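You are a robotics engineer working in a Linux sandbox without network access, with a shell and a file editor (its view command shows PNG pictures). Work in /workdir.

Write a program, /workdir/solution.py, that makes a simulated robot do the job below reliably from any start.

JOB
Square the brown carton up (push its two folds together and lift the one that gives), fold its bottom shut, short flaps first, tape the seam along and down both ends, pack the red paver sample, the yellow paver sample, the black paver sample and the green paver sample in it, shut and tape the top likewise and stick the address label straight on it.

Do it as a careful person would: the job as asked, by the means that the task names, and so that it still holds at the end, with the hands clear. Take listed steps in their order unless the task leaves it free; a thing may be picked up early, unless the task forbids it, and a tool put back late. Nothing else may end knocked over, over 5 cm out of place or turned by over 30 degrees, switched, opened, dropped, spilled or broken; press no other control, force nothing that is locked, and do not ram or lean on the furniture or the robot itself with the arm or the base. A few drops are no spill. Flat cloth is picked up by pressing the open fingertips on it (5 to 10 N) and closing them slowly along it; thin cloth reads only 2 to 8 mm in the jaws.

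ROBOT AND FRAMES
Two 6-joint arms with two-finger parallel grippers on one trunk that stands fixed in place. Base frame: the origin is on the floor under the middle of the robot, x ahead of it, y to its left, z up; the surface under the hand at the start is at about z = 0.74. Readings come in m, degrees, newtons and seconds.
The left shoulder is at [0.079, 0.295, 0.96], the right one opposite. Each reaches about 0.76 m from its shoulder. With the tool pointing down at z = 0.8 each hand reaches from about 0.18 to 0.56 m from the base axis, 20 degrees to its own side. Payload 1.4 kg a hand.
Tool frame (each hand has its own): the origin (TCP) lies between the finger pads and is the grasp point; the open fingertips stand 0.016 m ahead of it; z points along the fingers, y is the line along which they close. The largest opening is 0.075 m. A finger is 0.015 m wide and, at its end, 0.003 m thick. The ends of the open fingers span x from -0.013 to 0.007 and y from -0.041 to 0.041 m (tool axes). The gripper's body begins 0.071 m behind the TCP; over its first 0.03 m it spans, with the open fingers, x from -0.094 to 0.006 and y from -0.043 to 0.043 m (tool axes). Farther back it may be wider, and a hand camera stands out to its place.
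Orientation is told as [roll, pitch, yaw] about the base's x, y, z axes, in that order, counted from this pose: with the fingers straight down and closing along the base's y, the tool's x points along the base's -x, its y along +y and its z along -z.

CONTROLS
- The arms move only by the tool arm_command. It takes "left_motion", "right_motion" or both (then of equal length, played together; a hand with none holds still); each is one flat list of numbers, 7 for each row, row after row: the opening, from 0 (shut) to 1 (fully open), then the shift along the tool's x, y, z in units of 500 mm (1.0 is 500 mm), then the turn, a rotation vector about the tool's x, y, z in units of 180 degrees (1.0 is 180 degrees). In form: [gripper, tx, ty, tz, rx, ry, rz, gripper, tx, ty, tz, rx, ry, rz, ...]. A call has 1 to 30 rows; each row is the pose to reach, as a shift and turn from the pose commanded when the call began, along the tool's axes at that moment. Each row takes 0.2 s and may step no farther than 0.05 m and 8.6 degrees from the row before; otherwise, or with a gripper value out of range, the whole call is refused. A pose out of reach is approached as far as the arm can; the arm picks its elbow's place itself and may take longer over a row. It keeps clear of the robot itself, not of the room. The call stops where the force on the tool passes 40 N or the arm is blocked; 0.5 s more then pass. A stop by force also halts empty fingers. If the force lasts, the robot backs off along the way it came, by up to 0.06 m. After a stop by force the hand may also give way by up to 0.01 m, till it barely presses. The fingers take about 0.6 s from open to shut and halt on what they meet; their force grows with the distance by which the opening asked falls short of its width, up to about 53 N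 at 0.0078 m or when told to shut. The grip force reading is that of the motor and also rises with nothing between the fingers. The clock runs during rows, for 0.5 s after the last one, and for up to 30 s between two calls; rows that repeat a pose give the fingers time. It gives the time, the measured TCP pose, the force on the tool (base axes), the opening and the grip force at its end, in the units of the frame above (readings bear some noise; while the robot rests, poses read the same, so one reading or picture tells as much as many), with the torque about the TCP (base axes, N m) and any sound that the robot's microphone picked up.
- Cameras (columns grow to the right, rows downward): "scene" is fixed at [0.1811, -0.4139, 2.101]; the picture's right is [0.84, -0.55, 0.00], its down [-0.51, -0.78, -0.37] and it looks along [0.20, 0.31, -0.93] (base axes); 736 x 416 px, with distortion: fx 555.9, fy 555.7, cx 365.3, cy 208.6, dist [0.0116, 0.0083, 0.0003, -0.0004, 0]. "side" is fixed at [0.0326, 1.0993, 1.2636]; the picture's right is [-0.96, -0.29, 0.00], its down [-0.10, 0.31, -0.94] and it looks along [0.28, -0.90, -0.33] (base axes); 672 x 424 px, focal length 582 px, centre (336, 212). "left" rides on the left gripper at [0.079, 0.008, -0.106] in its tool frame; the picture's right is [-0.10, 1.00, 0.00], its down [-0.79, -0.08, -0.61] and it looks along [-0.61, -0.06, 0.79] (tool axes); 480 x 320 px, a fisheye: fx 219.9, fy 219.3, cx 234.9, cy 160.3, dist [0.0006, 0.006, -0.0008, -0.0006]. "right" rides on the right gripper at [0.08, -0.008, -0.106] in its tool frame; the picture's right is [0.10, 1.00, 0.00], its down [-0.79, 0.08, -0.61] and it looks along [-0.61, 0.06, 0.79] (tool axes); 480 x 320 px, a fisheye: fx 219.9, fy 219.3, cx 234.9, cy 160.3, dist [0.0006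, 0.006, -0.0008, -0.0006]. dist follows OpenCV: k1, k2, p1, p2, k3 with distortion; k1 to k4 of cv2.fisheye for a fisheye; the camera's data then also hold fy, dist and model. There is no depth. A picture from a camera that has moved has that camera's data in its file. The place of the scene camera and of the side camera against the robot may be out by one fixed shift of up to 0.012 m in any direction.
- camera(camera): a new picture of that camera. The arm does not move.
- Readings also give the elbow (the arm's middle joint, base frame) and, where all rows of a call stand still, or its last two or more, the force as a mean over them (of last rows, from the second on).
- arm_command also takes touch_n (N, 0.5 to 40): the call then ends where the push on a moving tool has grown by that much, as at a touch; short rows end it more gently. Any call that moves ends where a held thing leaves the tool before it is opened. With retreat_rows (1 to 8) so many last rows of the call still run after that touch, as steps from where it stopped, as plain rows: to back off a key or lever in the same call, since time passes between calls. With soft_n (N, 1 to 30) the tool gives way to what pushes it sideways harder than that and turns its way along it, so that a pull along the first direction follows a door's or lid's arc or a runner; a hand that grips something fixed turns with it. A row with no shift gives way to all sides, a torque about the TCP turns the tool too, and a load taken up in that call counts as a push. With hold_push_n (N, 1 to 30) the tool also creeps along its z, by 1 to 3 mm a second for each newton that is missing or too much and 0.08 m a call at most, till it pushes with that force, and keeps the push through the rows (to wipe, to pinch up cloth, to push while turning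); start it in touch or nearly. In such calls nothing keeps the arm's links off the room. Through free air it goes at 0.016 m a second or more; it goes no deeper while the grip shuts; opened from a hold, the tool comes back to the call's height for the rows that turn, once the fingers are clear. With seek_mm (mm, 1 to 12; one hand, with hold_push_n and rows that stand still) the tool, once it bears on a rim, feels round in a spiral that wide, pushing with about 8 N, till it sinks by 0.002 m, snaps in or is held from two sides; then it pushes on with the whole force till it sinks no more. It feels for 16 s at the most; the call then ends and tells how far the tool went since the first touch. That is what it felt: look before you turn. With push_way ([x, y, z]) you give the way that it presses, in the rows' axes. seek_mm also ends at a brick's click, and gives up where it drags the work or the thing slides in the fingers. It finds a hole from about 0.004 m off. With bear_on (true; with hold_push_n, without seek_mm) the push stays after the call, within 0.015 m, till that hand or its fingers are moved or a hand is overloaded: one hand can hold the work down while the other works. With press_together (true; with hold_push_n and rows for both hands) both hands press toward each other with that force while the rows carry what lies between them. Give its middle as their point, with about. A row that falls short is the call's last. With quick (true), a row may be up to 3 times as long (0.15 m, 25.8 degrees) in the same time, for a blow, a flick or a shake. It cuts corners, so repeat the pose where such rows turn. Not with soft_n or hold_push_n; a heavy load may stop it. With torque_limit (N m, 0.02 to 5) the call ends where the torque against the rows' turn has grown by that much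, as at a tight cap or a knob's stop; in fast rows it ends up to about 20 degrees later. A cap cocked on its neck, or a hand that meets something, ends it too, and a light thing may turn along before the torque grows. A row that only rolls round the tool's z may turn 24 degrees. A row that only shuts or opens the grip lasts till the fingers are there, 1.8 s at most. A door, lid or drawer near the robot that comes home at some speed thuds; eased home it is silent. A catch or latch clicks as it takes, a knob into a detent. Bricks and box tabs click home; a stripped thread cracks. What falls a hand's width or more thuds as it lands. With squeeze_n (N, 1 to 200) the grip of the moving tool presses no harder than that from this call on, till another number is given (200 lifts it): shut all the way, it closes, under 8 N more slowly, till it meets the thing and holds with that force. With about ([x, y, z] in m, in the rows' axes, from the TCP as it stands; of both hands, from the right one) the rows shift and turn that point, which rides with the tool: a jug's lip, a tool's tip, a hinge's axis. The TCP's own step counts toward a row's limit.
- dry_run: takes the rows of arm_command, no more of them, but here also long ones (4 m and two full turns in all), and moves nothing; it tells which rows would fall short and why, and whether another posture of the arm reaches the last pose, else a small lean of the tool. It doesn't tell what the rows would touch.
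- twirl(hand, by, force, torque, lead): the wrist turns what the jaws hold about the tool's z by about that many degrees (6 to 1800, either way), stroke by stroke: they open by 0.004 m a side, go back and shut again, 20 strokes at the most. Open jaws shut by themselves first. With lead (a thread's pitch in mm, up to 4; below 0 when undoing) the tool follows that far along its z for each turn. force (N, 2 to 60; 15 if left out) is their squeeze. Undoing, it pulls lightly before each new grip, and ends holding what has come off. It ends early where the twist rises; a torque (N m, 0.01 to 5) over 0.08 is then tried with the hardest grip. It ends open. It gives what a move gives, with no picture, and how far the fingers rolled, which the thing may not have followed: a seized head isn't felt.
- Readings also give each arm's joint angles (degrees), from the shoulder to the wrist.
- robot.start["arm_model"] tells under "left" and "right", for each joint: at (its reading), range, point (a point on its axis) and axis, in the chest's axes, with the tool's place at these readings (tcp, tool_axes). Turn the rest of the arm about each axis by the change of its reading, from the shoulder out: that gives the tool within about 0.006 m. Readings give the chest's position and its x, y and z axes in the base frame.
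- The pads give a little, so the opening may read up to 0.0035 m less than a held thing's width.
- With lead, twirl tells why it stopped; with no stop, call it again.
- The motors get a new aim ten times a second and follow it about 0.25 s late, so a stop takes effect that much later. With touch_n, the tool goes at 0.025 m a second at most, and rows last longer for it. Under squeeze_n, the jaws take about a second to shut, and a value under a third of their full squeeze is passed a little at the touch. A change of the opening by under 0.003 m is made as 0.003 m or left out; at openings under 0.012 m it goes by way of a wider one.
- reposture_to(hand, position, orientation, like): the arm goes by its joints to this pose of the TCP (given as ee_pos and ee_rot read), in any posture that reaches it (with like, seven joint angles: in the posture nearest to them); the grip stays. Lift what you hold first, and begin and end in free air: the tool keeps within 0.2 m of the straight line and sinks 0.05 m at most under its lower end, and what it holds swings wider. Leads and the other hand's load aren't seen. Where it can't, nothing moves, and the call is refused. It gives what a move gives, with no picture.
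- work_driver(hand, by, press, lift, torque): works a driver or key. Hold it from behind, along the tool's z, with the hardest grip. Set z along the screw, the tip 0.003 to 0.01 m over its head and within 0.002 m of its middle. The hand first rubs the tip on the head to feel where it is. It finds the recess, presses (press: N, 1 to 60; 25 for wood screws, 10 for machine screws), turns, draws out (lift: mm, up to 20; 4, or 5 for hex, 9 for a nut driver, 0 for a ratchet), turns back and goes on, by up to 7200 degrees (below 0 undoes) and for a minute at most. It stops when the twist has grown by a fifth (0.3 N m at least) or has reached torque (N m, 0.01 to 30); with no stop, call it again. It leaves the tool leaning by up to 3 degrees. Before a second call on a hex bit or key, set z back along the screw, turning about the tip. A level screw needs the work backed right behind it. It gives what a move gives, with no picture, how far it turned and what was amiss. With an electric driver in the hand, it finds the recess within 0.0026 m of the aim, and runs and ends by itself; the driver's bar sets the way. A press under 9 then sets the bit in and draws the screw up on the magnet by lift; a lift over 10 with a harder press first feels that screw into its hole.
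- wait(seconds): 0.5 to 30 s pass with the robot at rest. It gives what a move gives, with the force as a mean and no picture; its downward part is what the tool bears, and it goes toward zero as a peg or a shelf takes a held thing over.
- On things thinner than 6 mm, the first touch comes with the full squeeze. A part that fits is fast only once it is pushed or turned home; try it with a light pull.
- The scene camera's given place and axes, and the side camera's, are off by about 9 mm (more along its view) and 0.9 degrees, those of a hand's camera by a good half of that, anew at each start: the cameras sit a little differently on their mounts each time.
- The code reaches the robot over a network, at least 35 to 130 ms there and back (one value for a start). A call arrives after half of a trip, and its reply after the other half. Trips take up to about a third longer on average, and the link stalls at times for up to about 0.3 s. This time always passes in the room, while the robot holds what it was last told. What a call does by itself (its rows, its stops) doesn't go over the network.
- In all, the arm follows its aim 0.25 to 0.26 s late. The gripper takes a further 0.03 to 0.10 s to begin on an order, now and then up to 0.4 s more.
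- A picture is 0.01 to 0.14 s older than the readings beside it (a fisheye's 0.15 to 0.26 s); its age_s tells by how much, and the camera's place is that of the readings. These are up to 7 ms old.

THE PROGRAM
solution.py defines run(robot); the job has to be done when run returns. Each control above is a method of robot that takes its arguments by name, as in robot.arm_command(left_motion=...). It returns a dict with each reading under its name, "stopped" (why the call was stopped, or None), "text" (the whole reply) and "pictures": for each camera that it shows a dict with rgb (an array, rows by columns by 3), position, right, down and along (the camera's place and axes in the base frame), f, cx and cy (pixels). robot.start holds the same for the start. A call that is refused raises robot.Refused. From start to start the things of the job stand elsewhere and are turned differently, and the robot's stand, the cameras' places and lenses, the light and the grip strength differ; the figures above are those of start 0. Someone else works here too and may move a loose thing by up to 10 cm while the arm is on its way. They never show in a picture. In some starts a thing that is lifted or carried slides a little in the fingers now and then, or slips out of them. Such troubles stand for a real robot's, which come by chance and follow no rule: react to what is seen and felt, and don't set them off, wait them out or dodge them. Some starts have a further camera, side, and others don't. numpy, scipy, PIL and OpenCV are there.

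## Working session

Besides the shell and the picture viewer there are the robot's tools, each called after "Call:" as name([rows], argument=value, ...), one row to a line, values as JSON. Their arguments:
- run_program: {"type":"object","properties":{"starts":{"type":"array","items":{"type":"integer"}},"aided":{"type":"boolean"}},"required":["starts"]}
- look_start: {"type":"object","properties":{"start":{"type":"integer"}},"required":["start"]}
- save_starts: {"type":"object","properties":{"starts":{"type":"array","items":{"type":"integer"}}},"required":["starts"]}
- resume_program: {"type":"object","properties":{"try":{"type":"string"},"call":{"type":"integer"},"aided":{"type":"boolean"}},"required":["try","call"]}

Start 0 reads:
time_s: 0.0
left_ee_pos: [0.3304, 0.2163, 0.9926]
left_ee_rot: [-0.1, 0.0, -0.3]
left_ft_force: [0.1, 0.3, 0.1]
left_ft_torque: [-0.03, 0.0, -0.02]
left_grip_width: 0.0749
left_grasp_force: 0.1
left_joint angles: [14.9, 11.7, 0.0, 88.8, 79.5, 89.9, 14.6]
left_elbow: [0.131, 0.2808, 1.218]
right_ee_pos: [0.3098, -0.1186, 0.9763]
right_ee_rot: [0.5, 0.3, 0.6]
right_ft_force: [-1.2, 0.4, -0.3]
right_ft_torque: [0.03, -0.01, 0.01]
right_grip_width: 0.0749
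right_grasp_force: 0.1
right_joint angles: [31.4, 16.0, 0.0, 87.2, 76.8, 89.4, 30.8]
right_elbow: [0.139, -0.2517, 1.214]
chest position: [-0.0, 0.0, 0.9599]
chest axes: [[1.0, 0.0, 0.0], [0.0, 1.0, 0.0], [0.0, 0.0, 1.0]]
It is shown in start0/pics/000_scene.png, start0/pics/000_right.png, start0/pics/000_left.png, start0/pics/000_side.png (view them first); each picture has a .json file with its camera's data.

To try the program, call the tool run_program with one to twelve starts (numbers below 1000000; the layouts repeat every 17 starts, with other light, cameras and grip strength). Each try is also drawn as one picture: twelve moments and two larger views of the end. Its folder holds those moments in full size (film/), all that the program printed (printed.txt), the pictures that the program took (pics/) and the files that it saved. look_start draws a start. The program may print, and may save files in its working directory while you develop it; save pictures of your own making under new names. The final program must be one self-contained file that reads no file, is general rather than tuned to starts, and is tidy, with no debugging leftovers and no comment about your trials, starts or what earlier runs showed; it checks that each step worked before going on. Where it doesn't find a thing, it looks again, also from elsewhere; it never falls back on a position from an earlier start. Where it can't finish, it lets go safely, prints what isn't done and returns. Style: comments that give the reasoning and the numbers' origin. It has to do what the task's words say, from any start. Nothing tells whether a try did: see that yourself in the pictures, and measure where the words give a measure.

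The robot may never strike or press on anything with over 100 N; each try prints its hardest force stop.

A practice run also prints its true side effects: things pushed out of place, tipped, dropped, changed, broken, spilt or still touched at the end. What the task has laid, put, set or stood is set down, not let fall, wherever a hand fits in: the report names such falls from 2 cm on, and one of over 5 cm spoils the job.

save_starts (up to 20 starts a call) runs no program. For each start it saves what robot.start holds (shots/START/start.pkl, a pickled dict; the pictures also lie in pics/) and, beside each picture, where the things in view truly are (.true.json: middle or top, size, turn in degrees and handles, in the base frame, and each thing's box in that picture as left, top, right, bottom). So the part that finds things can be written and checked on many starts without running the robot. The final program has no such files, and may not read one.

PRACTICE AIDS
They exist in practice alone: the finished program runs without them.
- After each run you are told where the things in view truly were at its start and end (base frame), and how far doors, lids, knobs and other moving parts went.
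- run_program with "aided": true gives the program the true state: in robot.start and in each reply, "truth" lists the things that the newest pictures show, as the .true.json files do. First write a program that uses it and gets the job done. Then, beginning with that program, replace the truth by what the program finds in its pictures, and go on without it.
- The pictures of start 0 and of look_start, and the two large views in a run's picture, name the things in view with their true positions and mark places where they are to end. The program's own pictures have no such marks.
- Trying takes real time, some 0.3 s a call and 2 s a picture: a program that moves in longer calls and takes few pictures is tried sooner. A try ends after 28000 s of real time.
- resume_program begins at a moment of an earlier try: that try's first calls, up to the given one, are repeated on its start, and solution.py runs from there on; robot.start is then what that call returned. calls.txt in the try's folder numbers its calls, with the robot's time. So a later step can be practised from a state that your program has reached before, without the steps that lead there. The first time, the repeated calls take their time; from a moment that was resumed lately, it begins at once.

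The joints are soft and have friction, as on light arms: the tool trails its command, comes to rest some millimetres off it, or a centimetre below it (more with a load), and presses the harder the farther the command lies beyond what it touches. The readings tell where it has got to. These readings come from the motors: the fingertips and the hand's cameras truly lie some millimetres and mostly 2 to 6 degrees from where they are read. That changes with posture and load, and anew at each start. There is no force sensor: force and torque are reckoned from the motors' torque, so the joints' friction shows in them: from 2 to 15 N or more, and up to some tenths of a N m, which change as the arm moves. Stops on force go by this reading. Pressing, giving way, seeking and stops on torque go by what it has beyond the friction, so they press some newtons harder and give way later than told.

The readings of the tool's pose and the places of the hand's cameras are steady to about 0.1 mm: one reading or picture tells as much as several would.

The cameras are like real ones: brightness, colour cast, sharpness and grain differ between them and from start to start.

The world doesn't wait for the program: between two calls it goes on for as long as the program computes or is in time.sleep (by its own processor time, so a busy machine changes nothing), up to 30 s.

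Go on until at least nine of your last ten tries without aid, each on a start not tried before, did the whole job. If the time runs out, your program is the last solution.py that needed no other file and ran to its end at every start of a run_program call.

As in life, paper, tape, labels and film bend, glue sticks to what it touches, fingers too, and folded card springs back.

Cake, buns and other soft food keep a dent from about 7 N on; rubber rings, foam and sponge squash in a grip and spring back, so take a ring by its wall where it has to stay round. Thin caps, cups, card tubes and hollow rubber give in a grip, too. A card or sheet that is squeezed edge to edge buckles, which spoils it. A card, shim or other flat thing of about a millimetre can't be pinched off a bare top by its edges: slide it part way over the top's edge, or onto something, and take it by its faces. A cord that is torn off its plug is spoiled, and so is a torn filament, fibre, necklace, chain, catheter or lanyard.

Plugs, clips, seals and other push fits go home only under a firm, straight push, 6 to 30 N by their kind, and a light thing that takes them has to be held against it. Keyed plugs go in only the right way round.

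```bash
cd /workdir; ls -laR . | head -50; for f in start0/pics/*.json; do echo $f; cat $f; echo; done; nproc; free -g; python3 -c "import numpy, scipy, cv2, PIL; print(numpy.__version__, scipy.__version__, cv2.__version__, PIL.__version__)"; python3 --version; pip list 2>/dev/null
```

```text
.:
total 16
drwxr-xr-x  4 agent agent 4096 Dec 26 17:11 .
drwxr-xr-x 22 root  root  4096 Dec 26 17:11 ..
drwxr-xr-x  2 agent agent 4096 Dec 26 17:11 pics
drwxr-xr-x  3 agent agent 4096 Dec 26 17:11 start0

./pics:
total 8
drwxr-xr-x 2 agent agent 4096 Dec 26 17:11 .
drwxr-xr-x 4 agent agent 4096 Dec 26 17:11 ..

./start0:
total 12
drwxr-xr-x 3 agent agent 4096 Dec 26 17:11 .
drwxr-xr-x 4 agent agent 4096 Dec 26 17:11 ..
drwxr-xr-x 2 agent agent 4096 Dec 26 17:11 pics

./start0/pics:
total 1364
drwxr-xr-x 2 agent agent   4096 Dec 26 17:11 .
drwxr-xr-x 3 agent agent   4096 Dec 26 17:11 ..
-rw-r--r-- 1 agent agent    276 Jan  1  1970 000_left.json
-rw-r--r-- 1 agent agent 237225 Jan  1  1970 000_left.png
-rw-r--r-- 1 agent agent    274 Jan  1  1970 000_right.json
-rw-r--r-- 1 agent agent 217094 Jan  1  1970 000_right.png
-rw-r--r-- 1 agent agent    276 Jan  1  1970 000_scene.json
-rw-r--r-- 1 agent agent 428429 Jan  1  1970 000_scene.png
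-rw-r--r-- 1 agent agent    198 Jan  1  1970 000_side.json
-rw-r--r-- 1 agent agent 480490 Jan  1  1970 000_side.png
start0/pics/000_left.json
{"position": [0.2497, 0.2245, 1.0994], "right": [0.1016, 0.9948, -0.0027], "down": [0.7876, -0.0788, 0.6112], "along": [0.6078, -0.0643, -0.7915], "f": 219.9, "cx": 234.9, "cy": 160.3, "fy": 219.3, "dist": [0.0006, 0.006, -0.0008, -0.0006], "model": "fisheye", "age_s": 0.209}
start0/pics/000_right.json
{"position": [0.2318, -0.1283, 1.0836], "right": [-0.1096, 0.9939, 0.009], "down": [0.7892, 0.0816, 0.6086], "along": [0.6042, 0.0739, -0.7934], "f": 219.9, "cx": 234.9, "cy": 160.3, "fy": 219.3, "dist": [0.0006, 0.006, -0.0008, -0.0006], "model": "fisheye", "age_s": 0.186}
start0/pics/000_scene.json
{"position": [0.1811, -0.4139, 2.101], "right": [0.8364, -0.5481, 0.0], "down": [-0.5101, -0.7784, -0.3659], "along": [0.2006, 0.3061, -0.9306], "f": 555.9, "cx": 365.3, "cy": 208.6, "fy": 555.7, "dist": [0.0116, 0.0083, 0.0003, -0.0004, 0], "model": "radial", "age_s": 0.065}
start0/pics/000_side.json
{"position": [0.0326, 1.0993, 1.2636], "right": [-0.9555, -0.295, 0.0], "down": [-0.0972, 0.3149, -0.9441], "along": [0.2785, -0.9021, -0.3296], "f": 582.5, "cx": 336.0, "cy": 212.0, "age_s": 0.041}
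2
               total        used        free      shared  buff/cache   available
Mem:               3           0           3           0           0           3
Swap:              0           0           0
2.3.5 1.16.1 4.12.0 12.3.0
Python 3.13.15
```

View /workdir/start0/pics/000_scene.png

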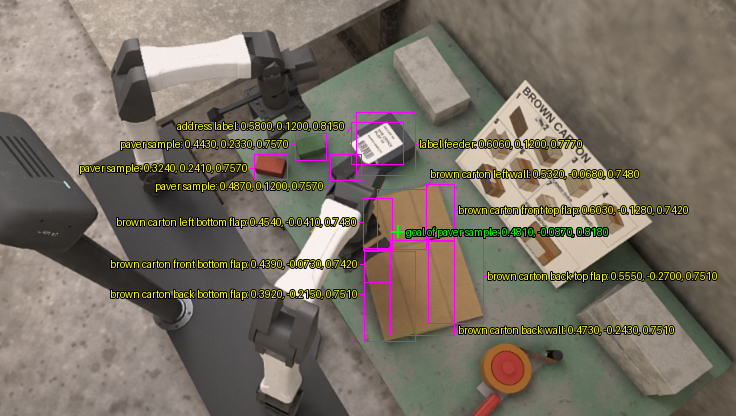

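View /workdir/start0/pics/000_side.png

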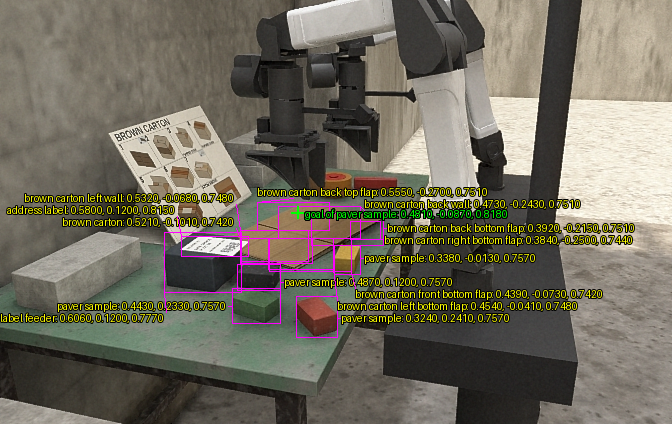

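View /workdir/start0/pics/000_left.png

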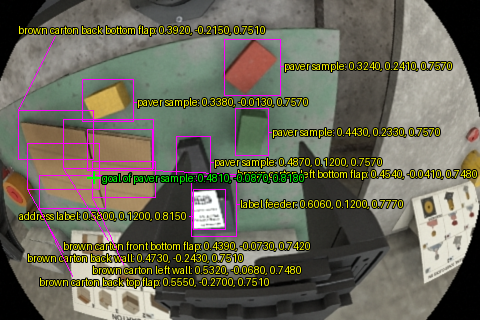

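View /workdir/start0/pics/000_right.png

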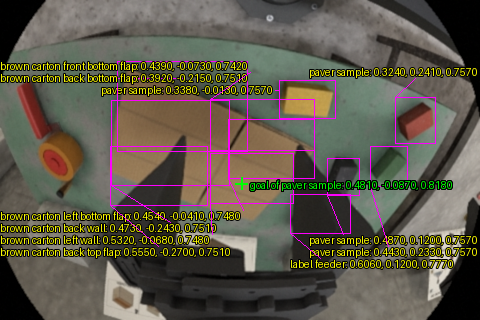

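Call:
save_starts(starts=[0,1,2,3,4,5,6,7,8,9,10,11,12,13,14,15,16])

```text
shots/0: start.pkl, pics/000_scene.true.json, pics/000_right.true.json, pics/000_left.true.json, pics/000_side.true.json
shots/1: start.pkl, pics/000_scene.true.json, pics/000_right.true.json, pics/000_left.true.json, pics/000_side.true.json
shots/2: start.pkl, pics/000_scene.true.json, pics/000_right.true.json, pics/000_left.true.json, pics/000_side.true.json
shots/3: start.pkl, pics/000_scene.true.json, pics/000_right.true.json, pics/000_left.true.json, pics/000_side.true.json
shots/4: start.pkl, pics/000_scene.true.json, pics/000_right.true.json, pics/000_left.true.json, pics/000_side.true.json
shots/5: start.pkl, pics/000_scene.true.json, pics/000_right.true.json, pics/000_left.true.json, pics/000_side.true.json
shots/6: start.pkl, pics/000_scene.true.json, pics/000_right.true.json, pics/000_left.true.json, pics/000_side.true.json
shots/7: start.pkl, pics/000_scene.true.json, pics/000_right.true.json, pics/000_left.true.json, pics/000_side.true.json
shots/8: start.pkl, pics/000_scene.true.json, pics/000_right.true.json, pics/000_left.true.json, pics/000_side.true.json
shots/9: start.pkl, pics/000_scene.true.json, pics/000_right.true.json, pics/000_left.true.json, pics/000_side.true.json
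shots/10: start.pkl, pics/000_scene.true.json, pics/000_right.true.json, pics/000_left.true.json, pics/000_side.true.json
shots/11: start.pkl, pics/000_scene.true.json, pics/000_right.true.json, pics/000_left.true.json, pics/000_side.true.json
shots/12: start.pkl, pics/000_scene.true.json, pics/000_right.true.json, pics/000_left.true.json, pics/000_side.true.json
shots/13: start.pkl, pics/000_scene.true.json, pics/000_right.true.json, pics/000_left.true.json, pics/000_side.true.json
shots/14: start.pkl, pics/000_scene.true.json, pics/000_right.true.json, pics/000_left.true.json, pics/000_side.true.json
shots/15: start.pkl, pics/000_scene.true.json, pics/000_right.true.json, pics/000_left.true.json, pics/000_side.true.json
shots/16: start.pkl, pics/000_scene.true.json, pics/000_right.true.json, pics/000_left.true.json, pics/000_side.true.json
```

```bash
cd /workdir; ls -R shots/0; cat shots/0/pics/000_scene.true.json; echo; python3 -c "
import pickle
d=pickle.load(open('shots/0/start.pkl','rb'))
for k,v in d.items():
    if k=='pictures':
        for c,p in v.items(): print(c,{kk:(vv.shape if hasattr(vv,'shape') and kk=='rgb' else vv) for kk,vv in p.items()})
    else: print(k,':',v)
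"
```

```text
shots/0:
pics
start.pkl

shots/0/pics:
000_left.json
000_left.png
000_left.true.json
000_right.json
000_right.png
000_right.true.json
000_scene.json
000_scene.png
000_scene.true.json
000_side.json
000_side.png
000_side.true.json
{"time_s": 0.0, "things": [{"name": "brown carton", "centre": [0.521, -0.101, 0.742], "size": [0.22, 0.096, 0.004], "yaw": -109.0, "tilt": 0, "foot_top_z": [0.74, 0.743]}, {"name": "paver sample", "centre": [0.324, 0.241, 0.757], "size": [0.045, 0.075, 0.035], "yaw": -135.0, "tilt": 0, "foot_top_z": [0.74, 0.775], "box": [254, 154, 287, 179]}, {"name": "brown carton inside", "top": [0.481, -0.087, 0.818], "size": [0.208, 0.138], "yaw": -109.0}, {"name": "paver sample", "centre": [0.338, -0.013, 0.757], "size": [0.045, 0.075, 0.035], "yaw": 6.0, "tilt": 0, "foot_top_z": [0.74, 0.775]}, {"name": "paver sample", "centre": [0.487, 0.12, 0.757], "size": [0.045, 0.075, 0.035], "yaw": -85.0, "tilt": 0, "foot_top_z": [0.74, 0.775], "box": [330, 154, 361, 180]}, {"name": "paver sample", "centre": [0.443, 0.233, 0.757], "size": [0.045, 0.075, 0.035], "yaw": 75.0, "tilt": 0, "foot_top_z": [0.74, 0.775], "box": [295, 133, 326, 160]}, {"name": "address label", "centre": [0.58, 0.12, 0.815], "size": [0.076, 0.114, 0.0], "yaw": -90.0, "tilt": 0, "foot_top_z": [0.814, 0.816], "box": [351, 122, 403, 164]}, {"name": "brown carton back bottom flap", "centre": [0.392, -0.215, 0.751], "handles": [[0.352, -0.24, 0.751]], "moves": "turns", "axis": [-0.32, -0.95, 0.0], "pivot": [0.428, -0.228, 0.751], "now": 0.0, "shut_open": [90.0, 0.0], "box": [364, 251, 415, 341]}, {"name": "brown carton front bottom flap", "centre": [0.439, -0.073, 0.742], "handles": [[0.423, -0.03, 0.742]], "moves": "turns", "axis": [0.32, 0.95, 0.0], "pivot": [0.476, -0.085, 0.742],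 "now": 0.0, "shut_open": [90.0, 0.0], "box": [364, 248, 390, 282]}, {"name": "brown carton right bottom flap", "centre": [0.384, -0.25, 0.744], "handles": [[0.363, -0.218, 0.744]], "moves": "turns", "axis": [0.32, 0.95, -0.03], "pivot": [0.42, -0.262, 0.744], "now": -0.0, "shut_open": [90.0, 0.0]}, {"name": "brown carton left bottom flap", "centre": [0.454, -0.041, 0.748], "handles": [[0.418, -0.054, 0.749]], "moves": "turns", "axis": [-0.32, -0.95, 0.03], "pivot": [0.49, -0.053, 0.748], "now": 0.0, "shut_open": [90.0, 0.0], "box": [363, 198, 392, 250]}, {"name": "brown carton back wall", "centre": [0.473, -0.243, 0.751], "moves": "turns", "axis": [-0.95, 0.32, 0.0], "pivot": [0.438, -0.347, 0.749], "now": 178.0, "shut_open": [90.0, 0.0], "box": [390, 240, 454, 335]}, {"name": "brown carton left wall", "centre": [0.532, -0.068, 0.748], "moves": "turns", "axis": [-0.95, 0.32, 0.0], "pivot": [0.508, -0.139, 0.749], "now": 2.0, "shut_open": [90.0, 0.0], "box": [377, 189, 426, 249]}, {"name": "brown carton back top flap", "centre": [0.555, -0.27, 0.751], "handles": [[0.583, -0.28, 0.751]], "moves": "turns", "axis": [0.32, 0.95, 0.0], "pivot": [0.519, -0.258, 0.751], "now": 0.0, "shut_open": [90.0, 0.0], "box": [428, 234, 483, 323]}, {"name": "label feeder", "centre": [0.606, 0.12, 0.777], "size": [0.12, 0.118, 0.075], "yaw": -90.0, "tilt": 0, "foot_top_z": [0.74, 0.815], "box": [356, 112, 415, 175]}, {"name": "brown carton front top flap", "centre": [0.603, -0.128, 0.742], "handles": [[0.631, -0.138, 0.742]], "moves": "turns", "axis": [-0.32, -0.95, 0.0], "pivot": [0.567, -0.116, 0.742], "now": 0.0, "shut_open": [90.0, 0.0], "box": [426, 184, 454, 241]}]}
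stopped : None
text : time_s: 0.0
left_ee_pos: [0.3304, 0.2163, 0.9926]
left_ee_rot: [-0.1, 0.0, -0.3]
left_ft_force: [0.1, 0.3, 0.1]
left_ft_torque: [-0.03, 0.0, -0.02]
left_grip_width: 0.0749
left_grasp_force: 0.1
left_joint angles: [14.9, 11.7, 0.0, 88.8, 79.5, 89.9, 14.6]
left_elbow: [0.131, 0.2808, 1.218]
right_ee_pos: [0.3098, -0.1186, 0.9763]
right_ee_rot: [0.5, 0.3, 0.6]
right_ft_force: [-1.2, 0.4, -0.3]
right_ft_torque: [0.03, -0.01, 0.01]
right_grip_width: 0.0749
right_grasp_force: 0.1
right_joint angles: [31.4, 16.0, 0.0, 87.2, 76.8, 89.4, 30.8]
right_elbow: [0.139, -0.2517, 1.214]
chest position: [-0.0, 0.0, 0.9599]
chest axes: [[1.0, 0.0, 0.0], [0.0, 1.0, 0.0], [0.0, 0.0, 1.0]]
time_s : 0.0
left_ee_pos : [0.3304, 0.2163, 0.9926]
left_ee_rot : [-0.1, 0.0, -0.3]
left_ft_force : [0.1, 0.3, 0.1]
left_ft_torque : [-0.03, 0.0, -0.02]
left_grip_width : 0.0749
left_grasp_force : 0.1
left_joint angles : [14.9, 11.7, 0.0, 88.8, 79.5, 89.9, 14.6]
left_elbow : [0.131, 0.2808, 1.218]
right_ee_pos : [0.3098, -0.1186, 0.9763]
right_ee_rot : [0.5, 0.3, 0.6]
right_ft_force : [-1.2, 0.4, -0.3]
right_ft_torque : [0.03, -0.01, 0.01]
right_grip_width : 0.0749
right_grasp_force : 0.1
right_joint angles : [31.4, 16.0, 0.0, 87.2, 76.8, 89.4, 30.8]
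right_elbow : [0.139, -0.2517, 1.214]
chest position : [-0.0, 0.0, 0.9599]
chest axes : [[1.0, 0.0, 0.0], [0.0, 1.0, 0.0], [0.0, 0.0, 1.0]]
scene {'position': array([ 0.1811, -0.4139,  2.101 ]), 'right': array([ 0.8364, -0.5481,  0.    ]), 'down': array([-0.5101, -0.7784, -0.3659]), 'along': array([ 0.2006,  0.3061, -0.9306]), 'f': 555.9, 'cx': 365.3, 'cy': 208.6, 'fy': 555.7, 'dist': array([ 0.0116,  0.0083,  0.0003, -0.0004,  0.    ]), 'model': 'radial', 'age_s': 0.065, 'rgb': (416, 736, 3)}
right {'position': array([ 0.2318, -0.1283,  1.0836]), 'right': array([-0.1096,  0.9939,  0.009 ]), 'down': array([0.7892, 0.0816, 0.6086]), 'along': array([ 0.6042,  0.0739, -0.7934]), 'f': 219.9, 'cx': 234.9, 'cy': 160.3, 'fy': 219.3, 'dist': array([ 0.0006,  0.006 , -0.0008, -0.0006]), 'model': 'fisheye', 'age_s': 0.186, 'rgb': (320, 480, 3)}
left {'position': array([0.2497, 0.2245, 1.0994]), 'right': array([ 0.1016,  0.9948, -0.0027]), 'down': array([ 0.7876, -0.0788,  0.6112]), 'along': array([ 0.6078, -0.0643, -0.7915]), 'f': 219.9, 'cx': 234.9, 'cy': 160.3, 'fy': 219.3, 'dist': array([ 0.0006,  0.006 , -0.0008, -0.0006]), 'model': 'fisheye', 'age_s': 0.209, 'rgb': (320, 480, 3)}
side {'position': array([0.0326, 1.0993, 1.2636]), 'right': array([-0.9555, -0.295 ,  0.    ]), 'down': array([-0.0972,  0.3149, -0.9441]), 'along': array([ 0.2785, -0.9021, -0.3296]), 'f': 582.5, 'cx': 336.0, 'cy': 212.0, 'age_s': 0.041, 'rgb': (424, 672, 3)}
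arm_model : {'left': {'at': [14.9, 11.72, 0.0, 88.78, 79.51, 89.9, 14.56], 'range': [[-148.0, 173.0], [-88.0, 118.0], [0.0, 0.0], [2.0, 175.0], [-88.0, 88.0], [2.0, 178.0], [-118.0, 118.0]], 'point': [[0.06, 0.3, -0.0409], [0.0793, 0.2948, 0.0], [0.0793, 0.2948, 0.0], [0.1312, 0.281, 0.2585], [0.3745, 0.2163, 0.2728], [0.4127, 0.2061, 0.1988], [0.3745, 0.2162, 0.1635]], 'axis': [[0.0, 0.0, -1.0], [0.2572, 0.9664, 0.0], [0.0, 0.0, 0.0], [0.2572, 0.9664, 0.0], [0.2572, 0.9664, 0.0], [0.9664, -0.2572, -0.0001], [0.0006, 0.0017, 1.0]], 'slides': [False, False, False, False, False, False, False], 'tcp': [0.3304, 0.2163, 0.0326], 'tool_axes': [[-1.0, 0.0059, 0.0006], [0.0059, 1.0, -0.0017], [-0.0006, -0.0017, -1.0]]}, 'right': {'at': [31.45, 16.03, 0.0, 87.16, 76.76, 89.41, 30.84], 'range': [[-148.0, 173.0], [-88.0, 118.0], [0.0, 0.0], [2.0, 175.0], [-88.0, 88.0], [2.0, 178.0], [-118.0, 118.0]], 'point': [[0.06, -0.3, -0.0409], [0.077, -0.2895, 0.0], [0.077, -0.2895, 0.0], [0.1392, -0.2515, 0.2537], [0.3544, -0.1199, 0.2563], [0.3882, -0.0993, 0.1823], [0.3543, -0.1196, 0.147]], 'axis': [[0.0, 0.0, 1.0], [-0.5217, 0.8531, 0.0], [0.0, 0.0, 0.0], [-0.5217, 0.8531, 0.0], [-0.5217, 0.8531, 0.0], [-0.8531, -0.5217, -0.0009], [-0.0046, 0.0093, -0.9999]], 'slides': [False, False, False, False, False, False, False], 'tcp': [0.3097, -0.1188, 0.0162], 'tool_axes': [[-0.9999, -0.0107, 0.0045], [-0.0107, 0.9999, 0.0093], [-0.0046, 0.0093, -0.9999]]}}
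```

```bash
cd /workdir; python3 -c "
import json,glob
for s in range(17):
    th={}
    for c in ['scene','side','left','right']:
        try: d=json.load(open(f'shots/{s}/pics/000_{c}.true.json'))
        except: continue
        for t in d['things']:
            key=(t['name'],tuple(t.get('centre',t.get('top'))))
            th[key]=t
    print('==',s)
    for k,t in sorted(th.items()):
        if s==0 or 'moves' not in t:
            t=dict(t); t.pop('box',None)
            if s==0: print(t)
            else: print(' ',t['name'],t.get('centre',t.get('top')),t.get('size'),t.get('yaw'))
" | cut -c1-260 | head -120
```

```text
== 0
{'name': 'address label', 'centre': [0.58, 0.12, 0.815], 'size': [0.076, 0.114, 0.0], 'yaw': -90.0, 'tilt': 0, 'foot_top_z': [0.814, 0.816]}
{'name': 'brown carton', 'centre': [0.521, -0.101, 0.742], 'size': [0.22, 0.096, 0.004], 'yaw': -109.0, 'tilt': 0, 'foot_top_z': [0.74, 0.743]}
{'name': 'brown carton back bottom flap', 'centre': [0.392, -0.215, 0.751], 'handles': [[0.352, -0.24, 0.751]], 'moves': 'turns', 'axis': [-0.32, -0.95, 0.0], 'pivot': [0.428, -0.228, 0.751], 'now': 0.0, 'shut_open': [90.0, 0.0]}
{'name': 'brown carton back top flap', 'centre': [0.555, -0.27, 0.751], 'handles': [[0.583, -0.28, 0.751]], 'moves': 'turns', 'axis': [0.32, 0.95, 0.0], 'pivot': [0.519, -0.258, 0.751], 'now': 0.0, 'shut_open': [90.0, 0.0]}
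{'name': 'brown carton back wall', 'centre': [0.473, -0.243, 0.751], 'moves': 'turns', 'axis': [-0.95, 0.32, 0.0], 'pivot': [0.438, -0.347, 0.749], 'now': 178.0, 'shut_open': [90.0, 0.0]}
{'name': 'brown carton front bottom flap', 'centre': [0.439, -0.073, 0.742], 'handles': [[0.423, -0.03, 0.742]], 'moves': 'turns', 'axis': [0.32, 0.95, 0.0], 'pivot': [0.476, -0.085, 0.742], 'now': 0.0, 'shut_open': [90.0, 0.0]}
{'name': 'brown carton front top flap', 'centre': [0.603, -0.128, 0.742], 'handles': [[0.631, -0.138, 0.742]], 'moves': 'turns', 'axis': [-0.32, -0.95, 0.0], 'pivot': [0.567, -0.116, 0.742], 'now': 0.0, 'shut_open': [90.0, 0.0]}
{'name': 'brown carton inside', 'top': [0.481, -0.087, 0.818], 'size': [0.208, 0.138], 'yaw': -109.0}
{'name': 'brown carton left bottom flap', 'centre': [0.454, -0.041, 0.748], 'handles': [[0.418, -0.054, 0.749]], 'moves': 'turns', 'axis': [-0.32, -0.95, 0.03], 'pivot': [0.49, -0.053, 0.748], 'now': 0.0, 'shut_open': [90.0, 0.0]}
{'name': 'brown carton left wall', 'centre': [0.532, -0.068, 0.748], 'moves': 'turns', 'axis': [-0.95, 0.32, 0.0], 'pivot': [0.508, -0.139, 0.749], 'now': 2.0, 'shut_open': [90.0, 0.0]}
{'name': 'brown carton right bottom flap', 'centre': [0.384, -0.25, 0.744], 'handles': [[0.363, -0.218, 0.744]], 'moves': 'turns', 'axis': [0.32, 0.95, -0.03], 'pivot': [0.42, -0.262, 0.744], 'now': -0.0, 'shut_open': [90.0, 0.0]}
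{'name': 'label feeder', 'centre': [0.606, 0.12, 0.777], 'size': [0.12, 0.118, 0.075], 'yaw': -90.0, 'tilt': 0, 'foot_top_z': [0.74, 0.815]}
{'name': 'paver sample', 'centre': [0.324, 0.241, 0.757], 'size': [0.045, 0.075, 0.035], 'yaw': -135.0, 'tilt': 0, 'foot_top_z': [0.74, 0.775]}
{'name': 'paver sample', 'centre': [0.338, -0.013, 0.757], 'size': [0.045, 0.075, 0.035], 'yaw': 6.0, 'tilt': 0, 'foot_top_z': [0.74, 0.775]}
{'name': 'paver sample', 'centre': [0.443, 0.233, 0.757], 'size': [0.045, 0.075, 0.035], 'yaw': 75.0, 'tilt': 0, 'foot_top_z': [0.74, 0.775]}
{'name': 'paver sample', 'centre': [0.487, 0.12, 0.757], 'size': [0.045, 0.075, 0.035], 'yaw': -85.0, 'tilt': 0, 'foot_top_z': [0.74, 0.775]}
== 1
  address label [0.58, 0.07, 0.815] [0.076, 0.114, 0.0] -90.0
  brown carton [0.46, -0.175, 0.742] [0.22, 0.096, 0.004] -90.0
  brown carton inside [0.418, -0.175, 0.818] [0.208, 0.138] -90.0
  paver sample [0.339, 0.185, 0.757] [0.045, 0.075, 0.035] -156.0
  paver sample [0.415, 0.079, 0.757] [0.045, 0.075, 0.035] 72.0
  paver sample [0.434, 0.185, 0.757] [0.045, 0.075, 0.035] 142.0
  paver sample [0.539, 0.182, 0.757] [0.045, 0.075, 0.035] -102.0
== 2
  address label [0.583, 0.218, 0.815] [0.076, 0.114, 0.0] -95.0
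  brown carton [0.395, -0.163, 0.742] [0.22, 0.096, 0.004] -66.0
  brown carton inside [0.357, -0.181, 0.818] [0.208, 0.138] -66.0
  paver sample [0.356, 0.071, 0.757] [0.045, 0.075, 0.035] -89.0
  paver sample [0.368, 0.21, 0.757] [0.045, 0.075, 0.035] 87.0
  paver sample [0.486, 0.204, 0.757] [0.045, 0.075, 0.035] 22.0
  paver sample [0.614, -0.033, 0.757] [0.045, 0.075, 0.035] 124.0
== 3
  address label [0.532, 0.138, 0.815] [0.076, 0.114, 0.0] -114.0
  brown carton [0.377, -0.113, 0.742] [0.22, 0.096, 0.004] -6.0
  brown carton inside [0.373, -0.155, 0.818] [0.208, 0.138] -6.0
  label feeder [0.556, 0.127, 0.777] [0.12, 0.118, 0.075] -114.0
  paver sample [0.285, 0.099, 0.757] [0.045, 0.075, 0.035] -66.0
  paver sample [0.301, 0.272, 0.757] [0.045, 0.075, 0.035] 157.0
  paver sample [0.383, 0.074, 0.757] [0.045, 0.075, 0.035] 174.0
  paver sample [0.397, 0.194, 0.757] [0.045, 0.075, 0.035] -162.0
== 4
  address label [0.579, 0.165, 0.815] [0.076, 0.114, 0.0] -64.0
  brown carton [0.415, -0.075, 0.742] [0.22, 0.096, 0.004] -67.0
  brown carton inside [0.377, -0.092, 0.818] [0.208, 0.138] -67.0
  label feeder [0.602, 0.176, 0.777] [0.12, 0.118, 0.075] -64.0
  paver sample [0.292, 0.127, 0.757] [0.045, 0.075, 0.035] 121.0
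  paver sample [0.317, 0.256, 0.757] [0.045, 0.075, 0.035] -134.0
  paver sample [0.411, 0.125, 0.757] [0.045, 0.075, 0.035] -91.0
  paver sample [0.436, 0.194, 0.757] [0.045, 0.075, 0.035] -84.0
== 5
  address label [0.475, 0.232, 0.815] [0.076, 0.114, 0.0] -101.0
  brown carton [0.495, -0.102, 0.742] [0.22, 0.096, 0.004] -78.0
  brown carton inside [0.454, -0.111, 0.818] [0.208, 0.138] -78.0
  label feeder [0.5, 0.227, 0.777] [0.12, 0.118, 0.075] -101.0
  paver sample [0.242, 0.015, 0.757] [0.045, 0.075, 0.035] -154.0
  paver sample [0.248, 0.319, 0.757] [0.045, 0.075, 0.035] 38.0
  paver sample [0.344, 0.204, 0.757] [0.045, 0.075, 0.035] 92.0
  paver sample [0.373, 0.096, 0.757] [0.045, 0.075, 0.035] -90.0
== 6
  address label [0.693, 0.14, 0.815] [0.076, 0.114, 0.0] -77.0
  brown carton [0.504, -0.159, 0.742] [0.22, 0.096, 0.004] -110.0
  brown carton inside [0.464, -0.144, 0.818] [0.208, 0.138] -110.0
  paver sample [0.396, 0.244, 0.757] [0.045, 0.075, 0.035] 97.0
  paver sample [0.411, 0.155, 0.757] [0.045, 0.075, 0.035] -96.0
  paver sample [0.539, 0.232, 0.757] [0.045, 0.075, 0.035] 59.0
  paver sample [0.548, 0.123, 0.757] [0.045, 0.075, 0.035] 46.0
== 7
  address label [0.549, 0.183, 0.815] [0.076, 0.114, 0.0] -55.0
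  brown carton [0.341, -0.108, 0.742] [0.22, 0.096, 0.004] -78.0
  brown carton inside [0.299, -0.116, 0.818] [0.208, 0.138] -78.0
  label feeder [0.57, 0.198, 0.777] [0.12, 0.118, 0.075] -55.0
  paver sample [0.291, 0.273, 0.757] [0.045, 0.075, 0.035] -113.0
  paver sample [0.312, 0.133, 0.757] [0.045, 0.075, 0.035] -97.0
  paver sample [0.382, 0.259, 0.757] [0.045, 0.075, 0.035] 12.0
  paver sample [0.411, 0.092, 0.757] [0.045, 0.075, 0.035] -107.0
== 8
  address label [0.63, 0.17, 0.815] [0.076, 0.114, 0.0] -90.0
  brown carton inside [0.468, -0.075, 0.818] [0.208, 0.138] -90.0
  paver sample [0.38, 0.112, 0.757] [0.045, 0.075, 0.035] -178.0
  paver sample [0.499, 0.099, 0.757] [0.045, 0.075, 0.035] 18.0
  paver sample [0.499, 0.28, 0.757] [0.045, 0.075, 0.035] 89.0
  paver sample [0.613, 0.28, 0.757] [0.045, 0.075, 0.035] -70.0
== 9
  address label [0.53, 0.22, 0.815] [0.076, 0.114, 0.0] -90.0
  brown carton [0.41, -0.025, 0.742] [0.22, 0.096, 0.004] -90.0
  brown carton inside [0.368, -0.025, 0.818] [0.208, 0.138] -90.0
  label feeder [0.556, 0.22, 0.777] [0.12, 0.118, 0.075] -90.0
  paver sample [0.299, 0.344, 0.757] [0.045, 0.075, 0.035] 126.0
  paver sample [0.312, 0.151, 0.757] [0.045, 0.075, 0.035] -53.0
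  paver sample [0.422, 0.204, 0.757] [0.045, 0.075, 0.035] -15.0
  paver sample [0.493, 0.338, 0.757] [0.045, 0.075, 0.035] -121.0
== 10
  address label [0.533, 0.087, 0.815] [0.076, 0.114, 0.0] -87.0
  brown carton [0.345, -0.13, 0.742] [0.22, 0.096, 0.004] -76.0
  brown carton inside [0.304, -0.14, 0.818] [0.208, 0.138] -76.0
  label feeder [0.559, 0.088, 0.777] [0.12, 0.118, 0.075] -87.0
  paver sample [0.298, 0.094, 0.757] [0.045, 0.075, 0.035] -58.0
  paver sample [0.404, 0.294, 0.757] [0.045, 0.075, 0.035] 11.0
  paver sample [0.427, 0.085, 0.757] [0.045, 0.075, 0.035] 20.0
  paver sample [0.438, 0.194, 0.757] [0.045, 0.075, 0.035] -41.0
== 11
  address label [0.598, 0.168, 0.815] [0.076, 0.114, 0.0] -88.0
  brown carton [0.489, -0.1, 0.742] [0.22, 0.096, 0.004] -66.0
  brown carton inside [0.45, -0.117, 0.818] [0.208, 0.138] -66.0
  paver sample [0.346, 0.229, 0.757] [0.045, 0.075, 0.035] -84.0
  paver sample [0.386, 0.129, 0.757] [0.045, 0.075, 0.035] 28.0
  paver sample [0.461, 0.241, 0.757] [0.045, 0.075, 0.035] 148.0
  paver sample [0.51, 0.339, 0.757] [0.045, 0.075, 0.035] 62.0
== 12
  address label [0.63, 0.17, 0.815] [0.076, 0.114, 0.0] -90.0
  brown carton [0.51, -0.075, 0.742] [0.22, 0.096, 0.004] -90.0
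  brown carton inside [0.468, -0.075, 0.818] [0.208, 0.138] -90.0
  paver sample [0.362, 0.248, 0.757] [0.045, 0.075, 0.035] 7.0
  paver sample [0.38, 0.082, 0.757] [0.045, 0.075, 0.035] 131.0
  paver sample [0.477, 0.109, 0.757] [0.045, 0.075, 0.035] 24.0
  paver sample [0.483, 0.239, 0.757] [0.045, 0.075, 0.035] 40.0
== 13
  address label [0.599, 0.132, 0.815] [0.076, 0.114, 0.0] -91.0
```

```bash
cd /workdir; mkdir -p v; python3 -c "
from PIL import Image
ims=[Image.open(f'shots/{s}/pics/000_scene.png') for s in range(17)]
print([i.size for i in ims])
W,H=736,416
for k in range(3):
    m=Image.new('RGB',(W*2,H*3))
    for j,i in enumerate(ims[k*6:k*6+6]): m.paste(i,((j%2)*W,(j//2)*H))
    m.save(f'v/scene{k}.png')
"
```

```text
[(736, 416), (736, 416), (736, 416), (736, 416), (736, 416), (736, 416), (736, 416), (736, 416), (736, 416), (736, 416), (736, 416), (736, 416), (736, 416), (736, 416), (736, 416), (736, 416), (736, 416)]
```

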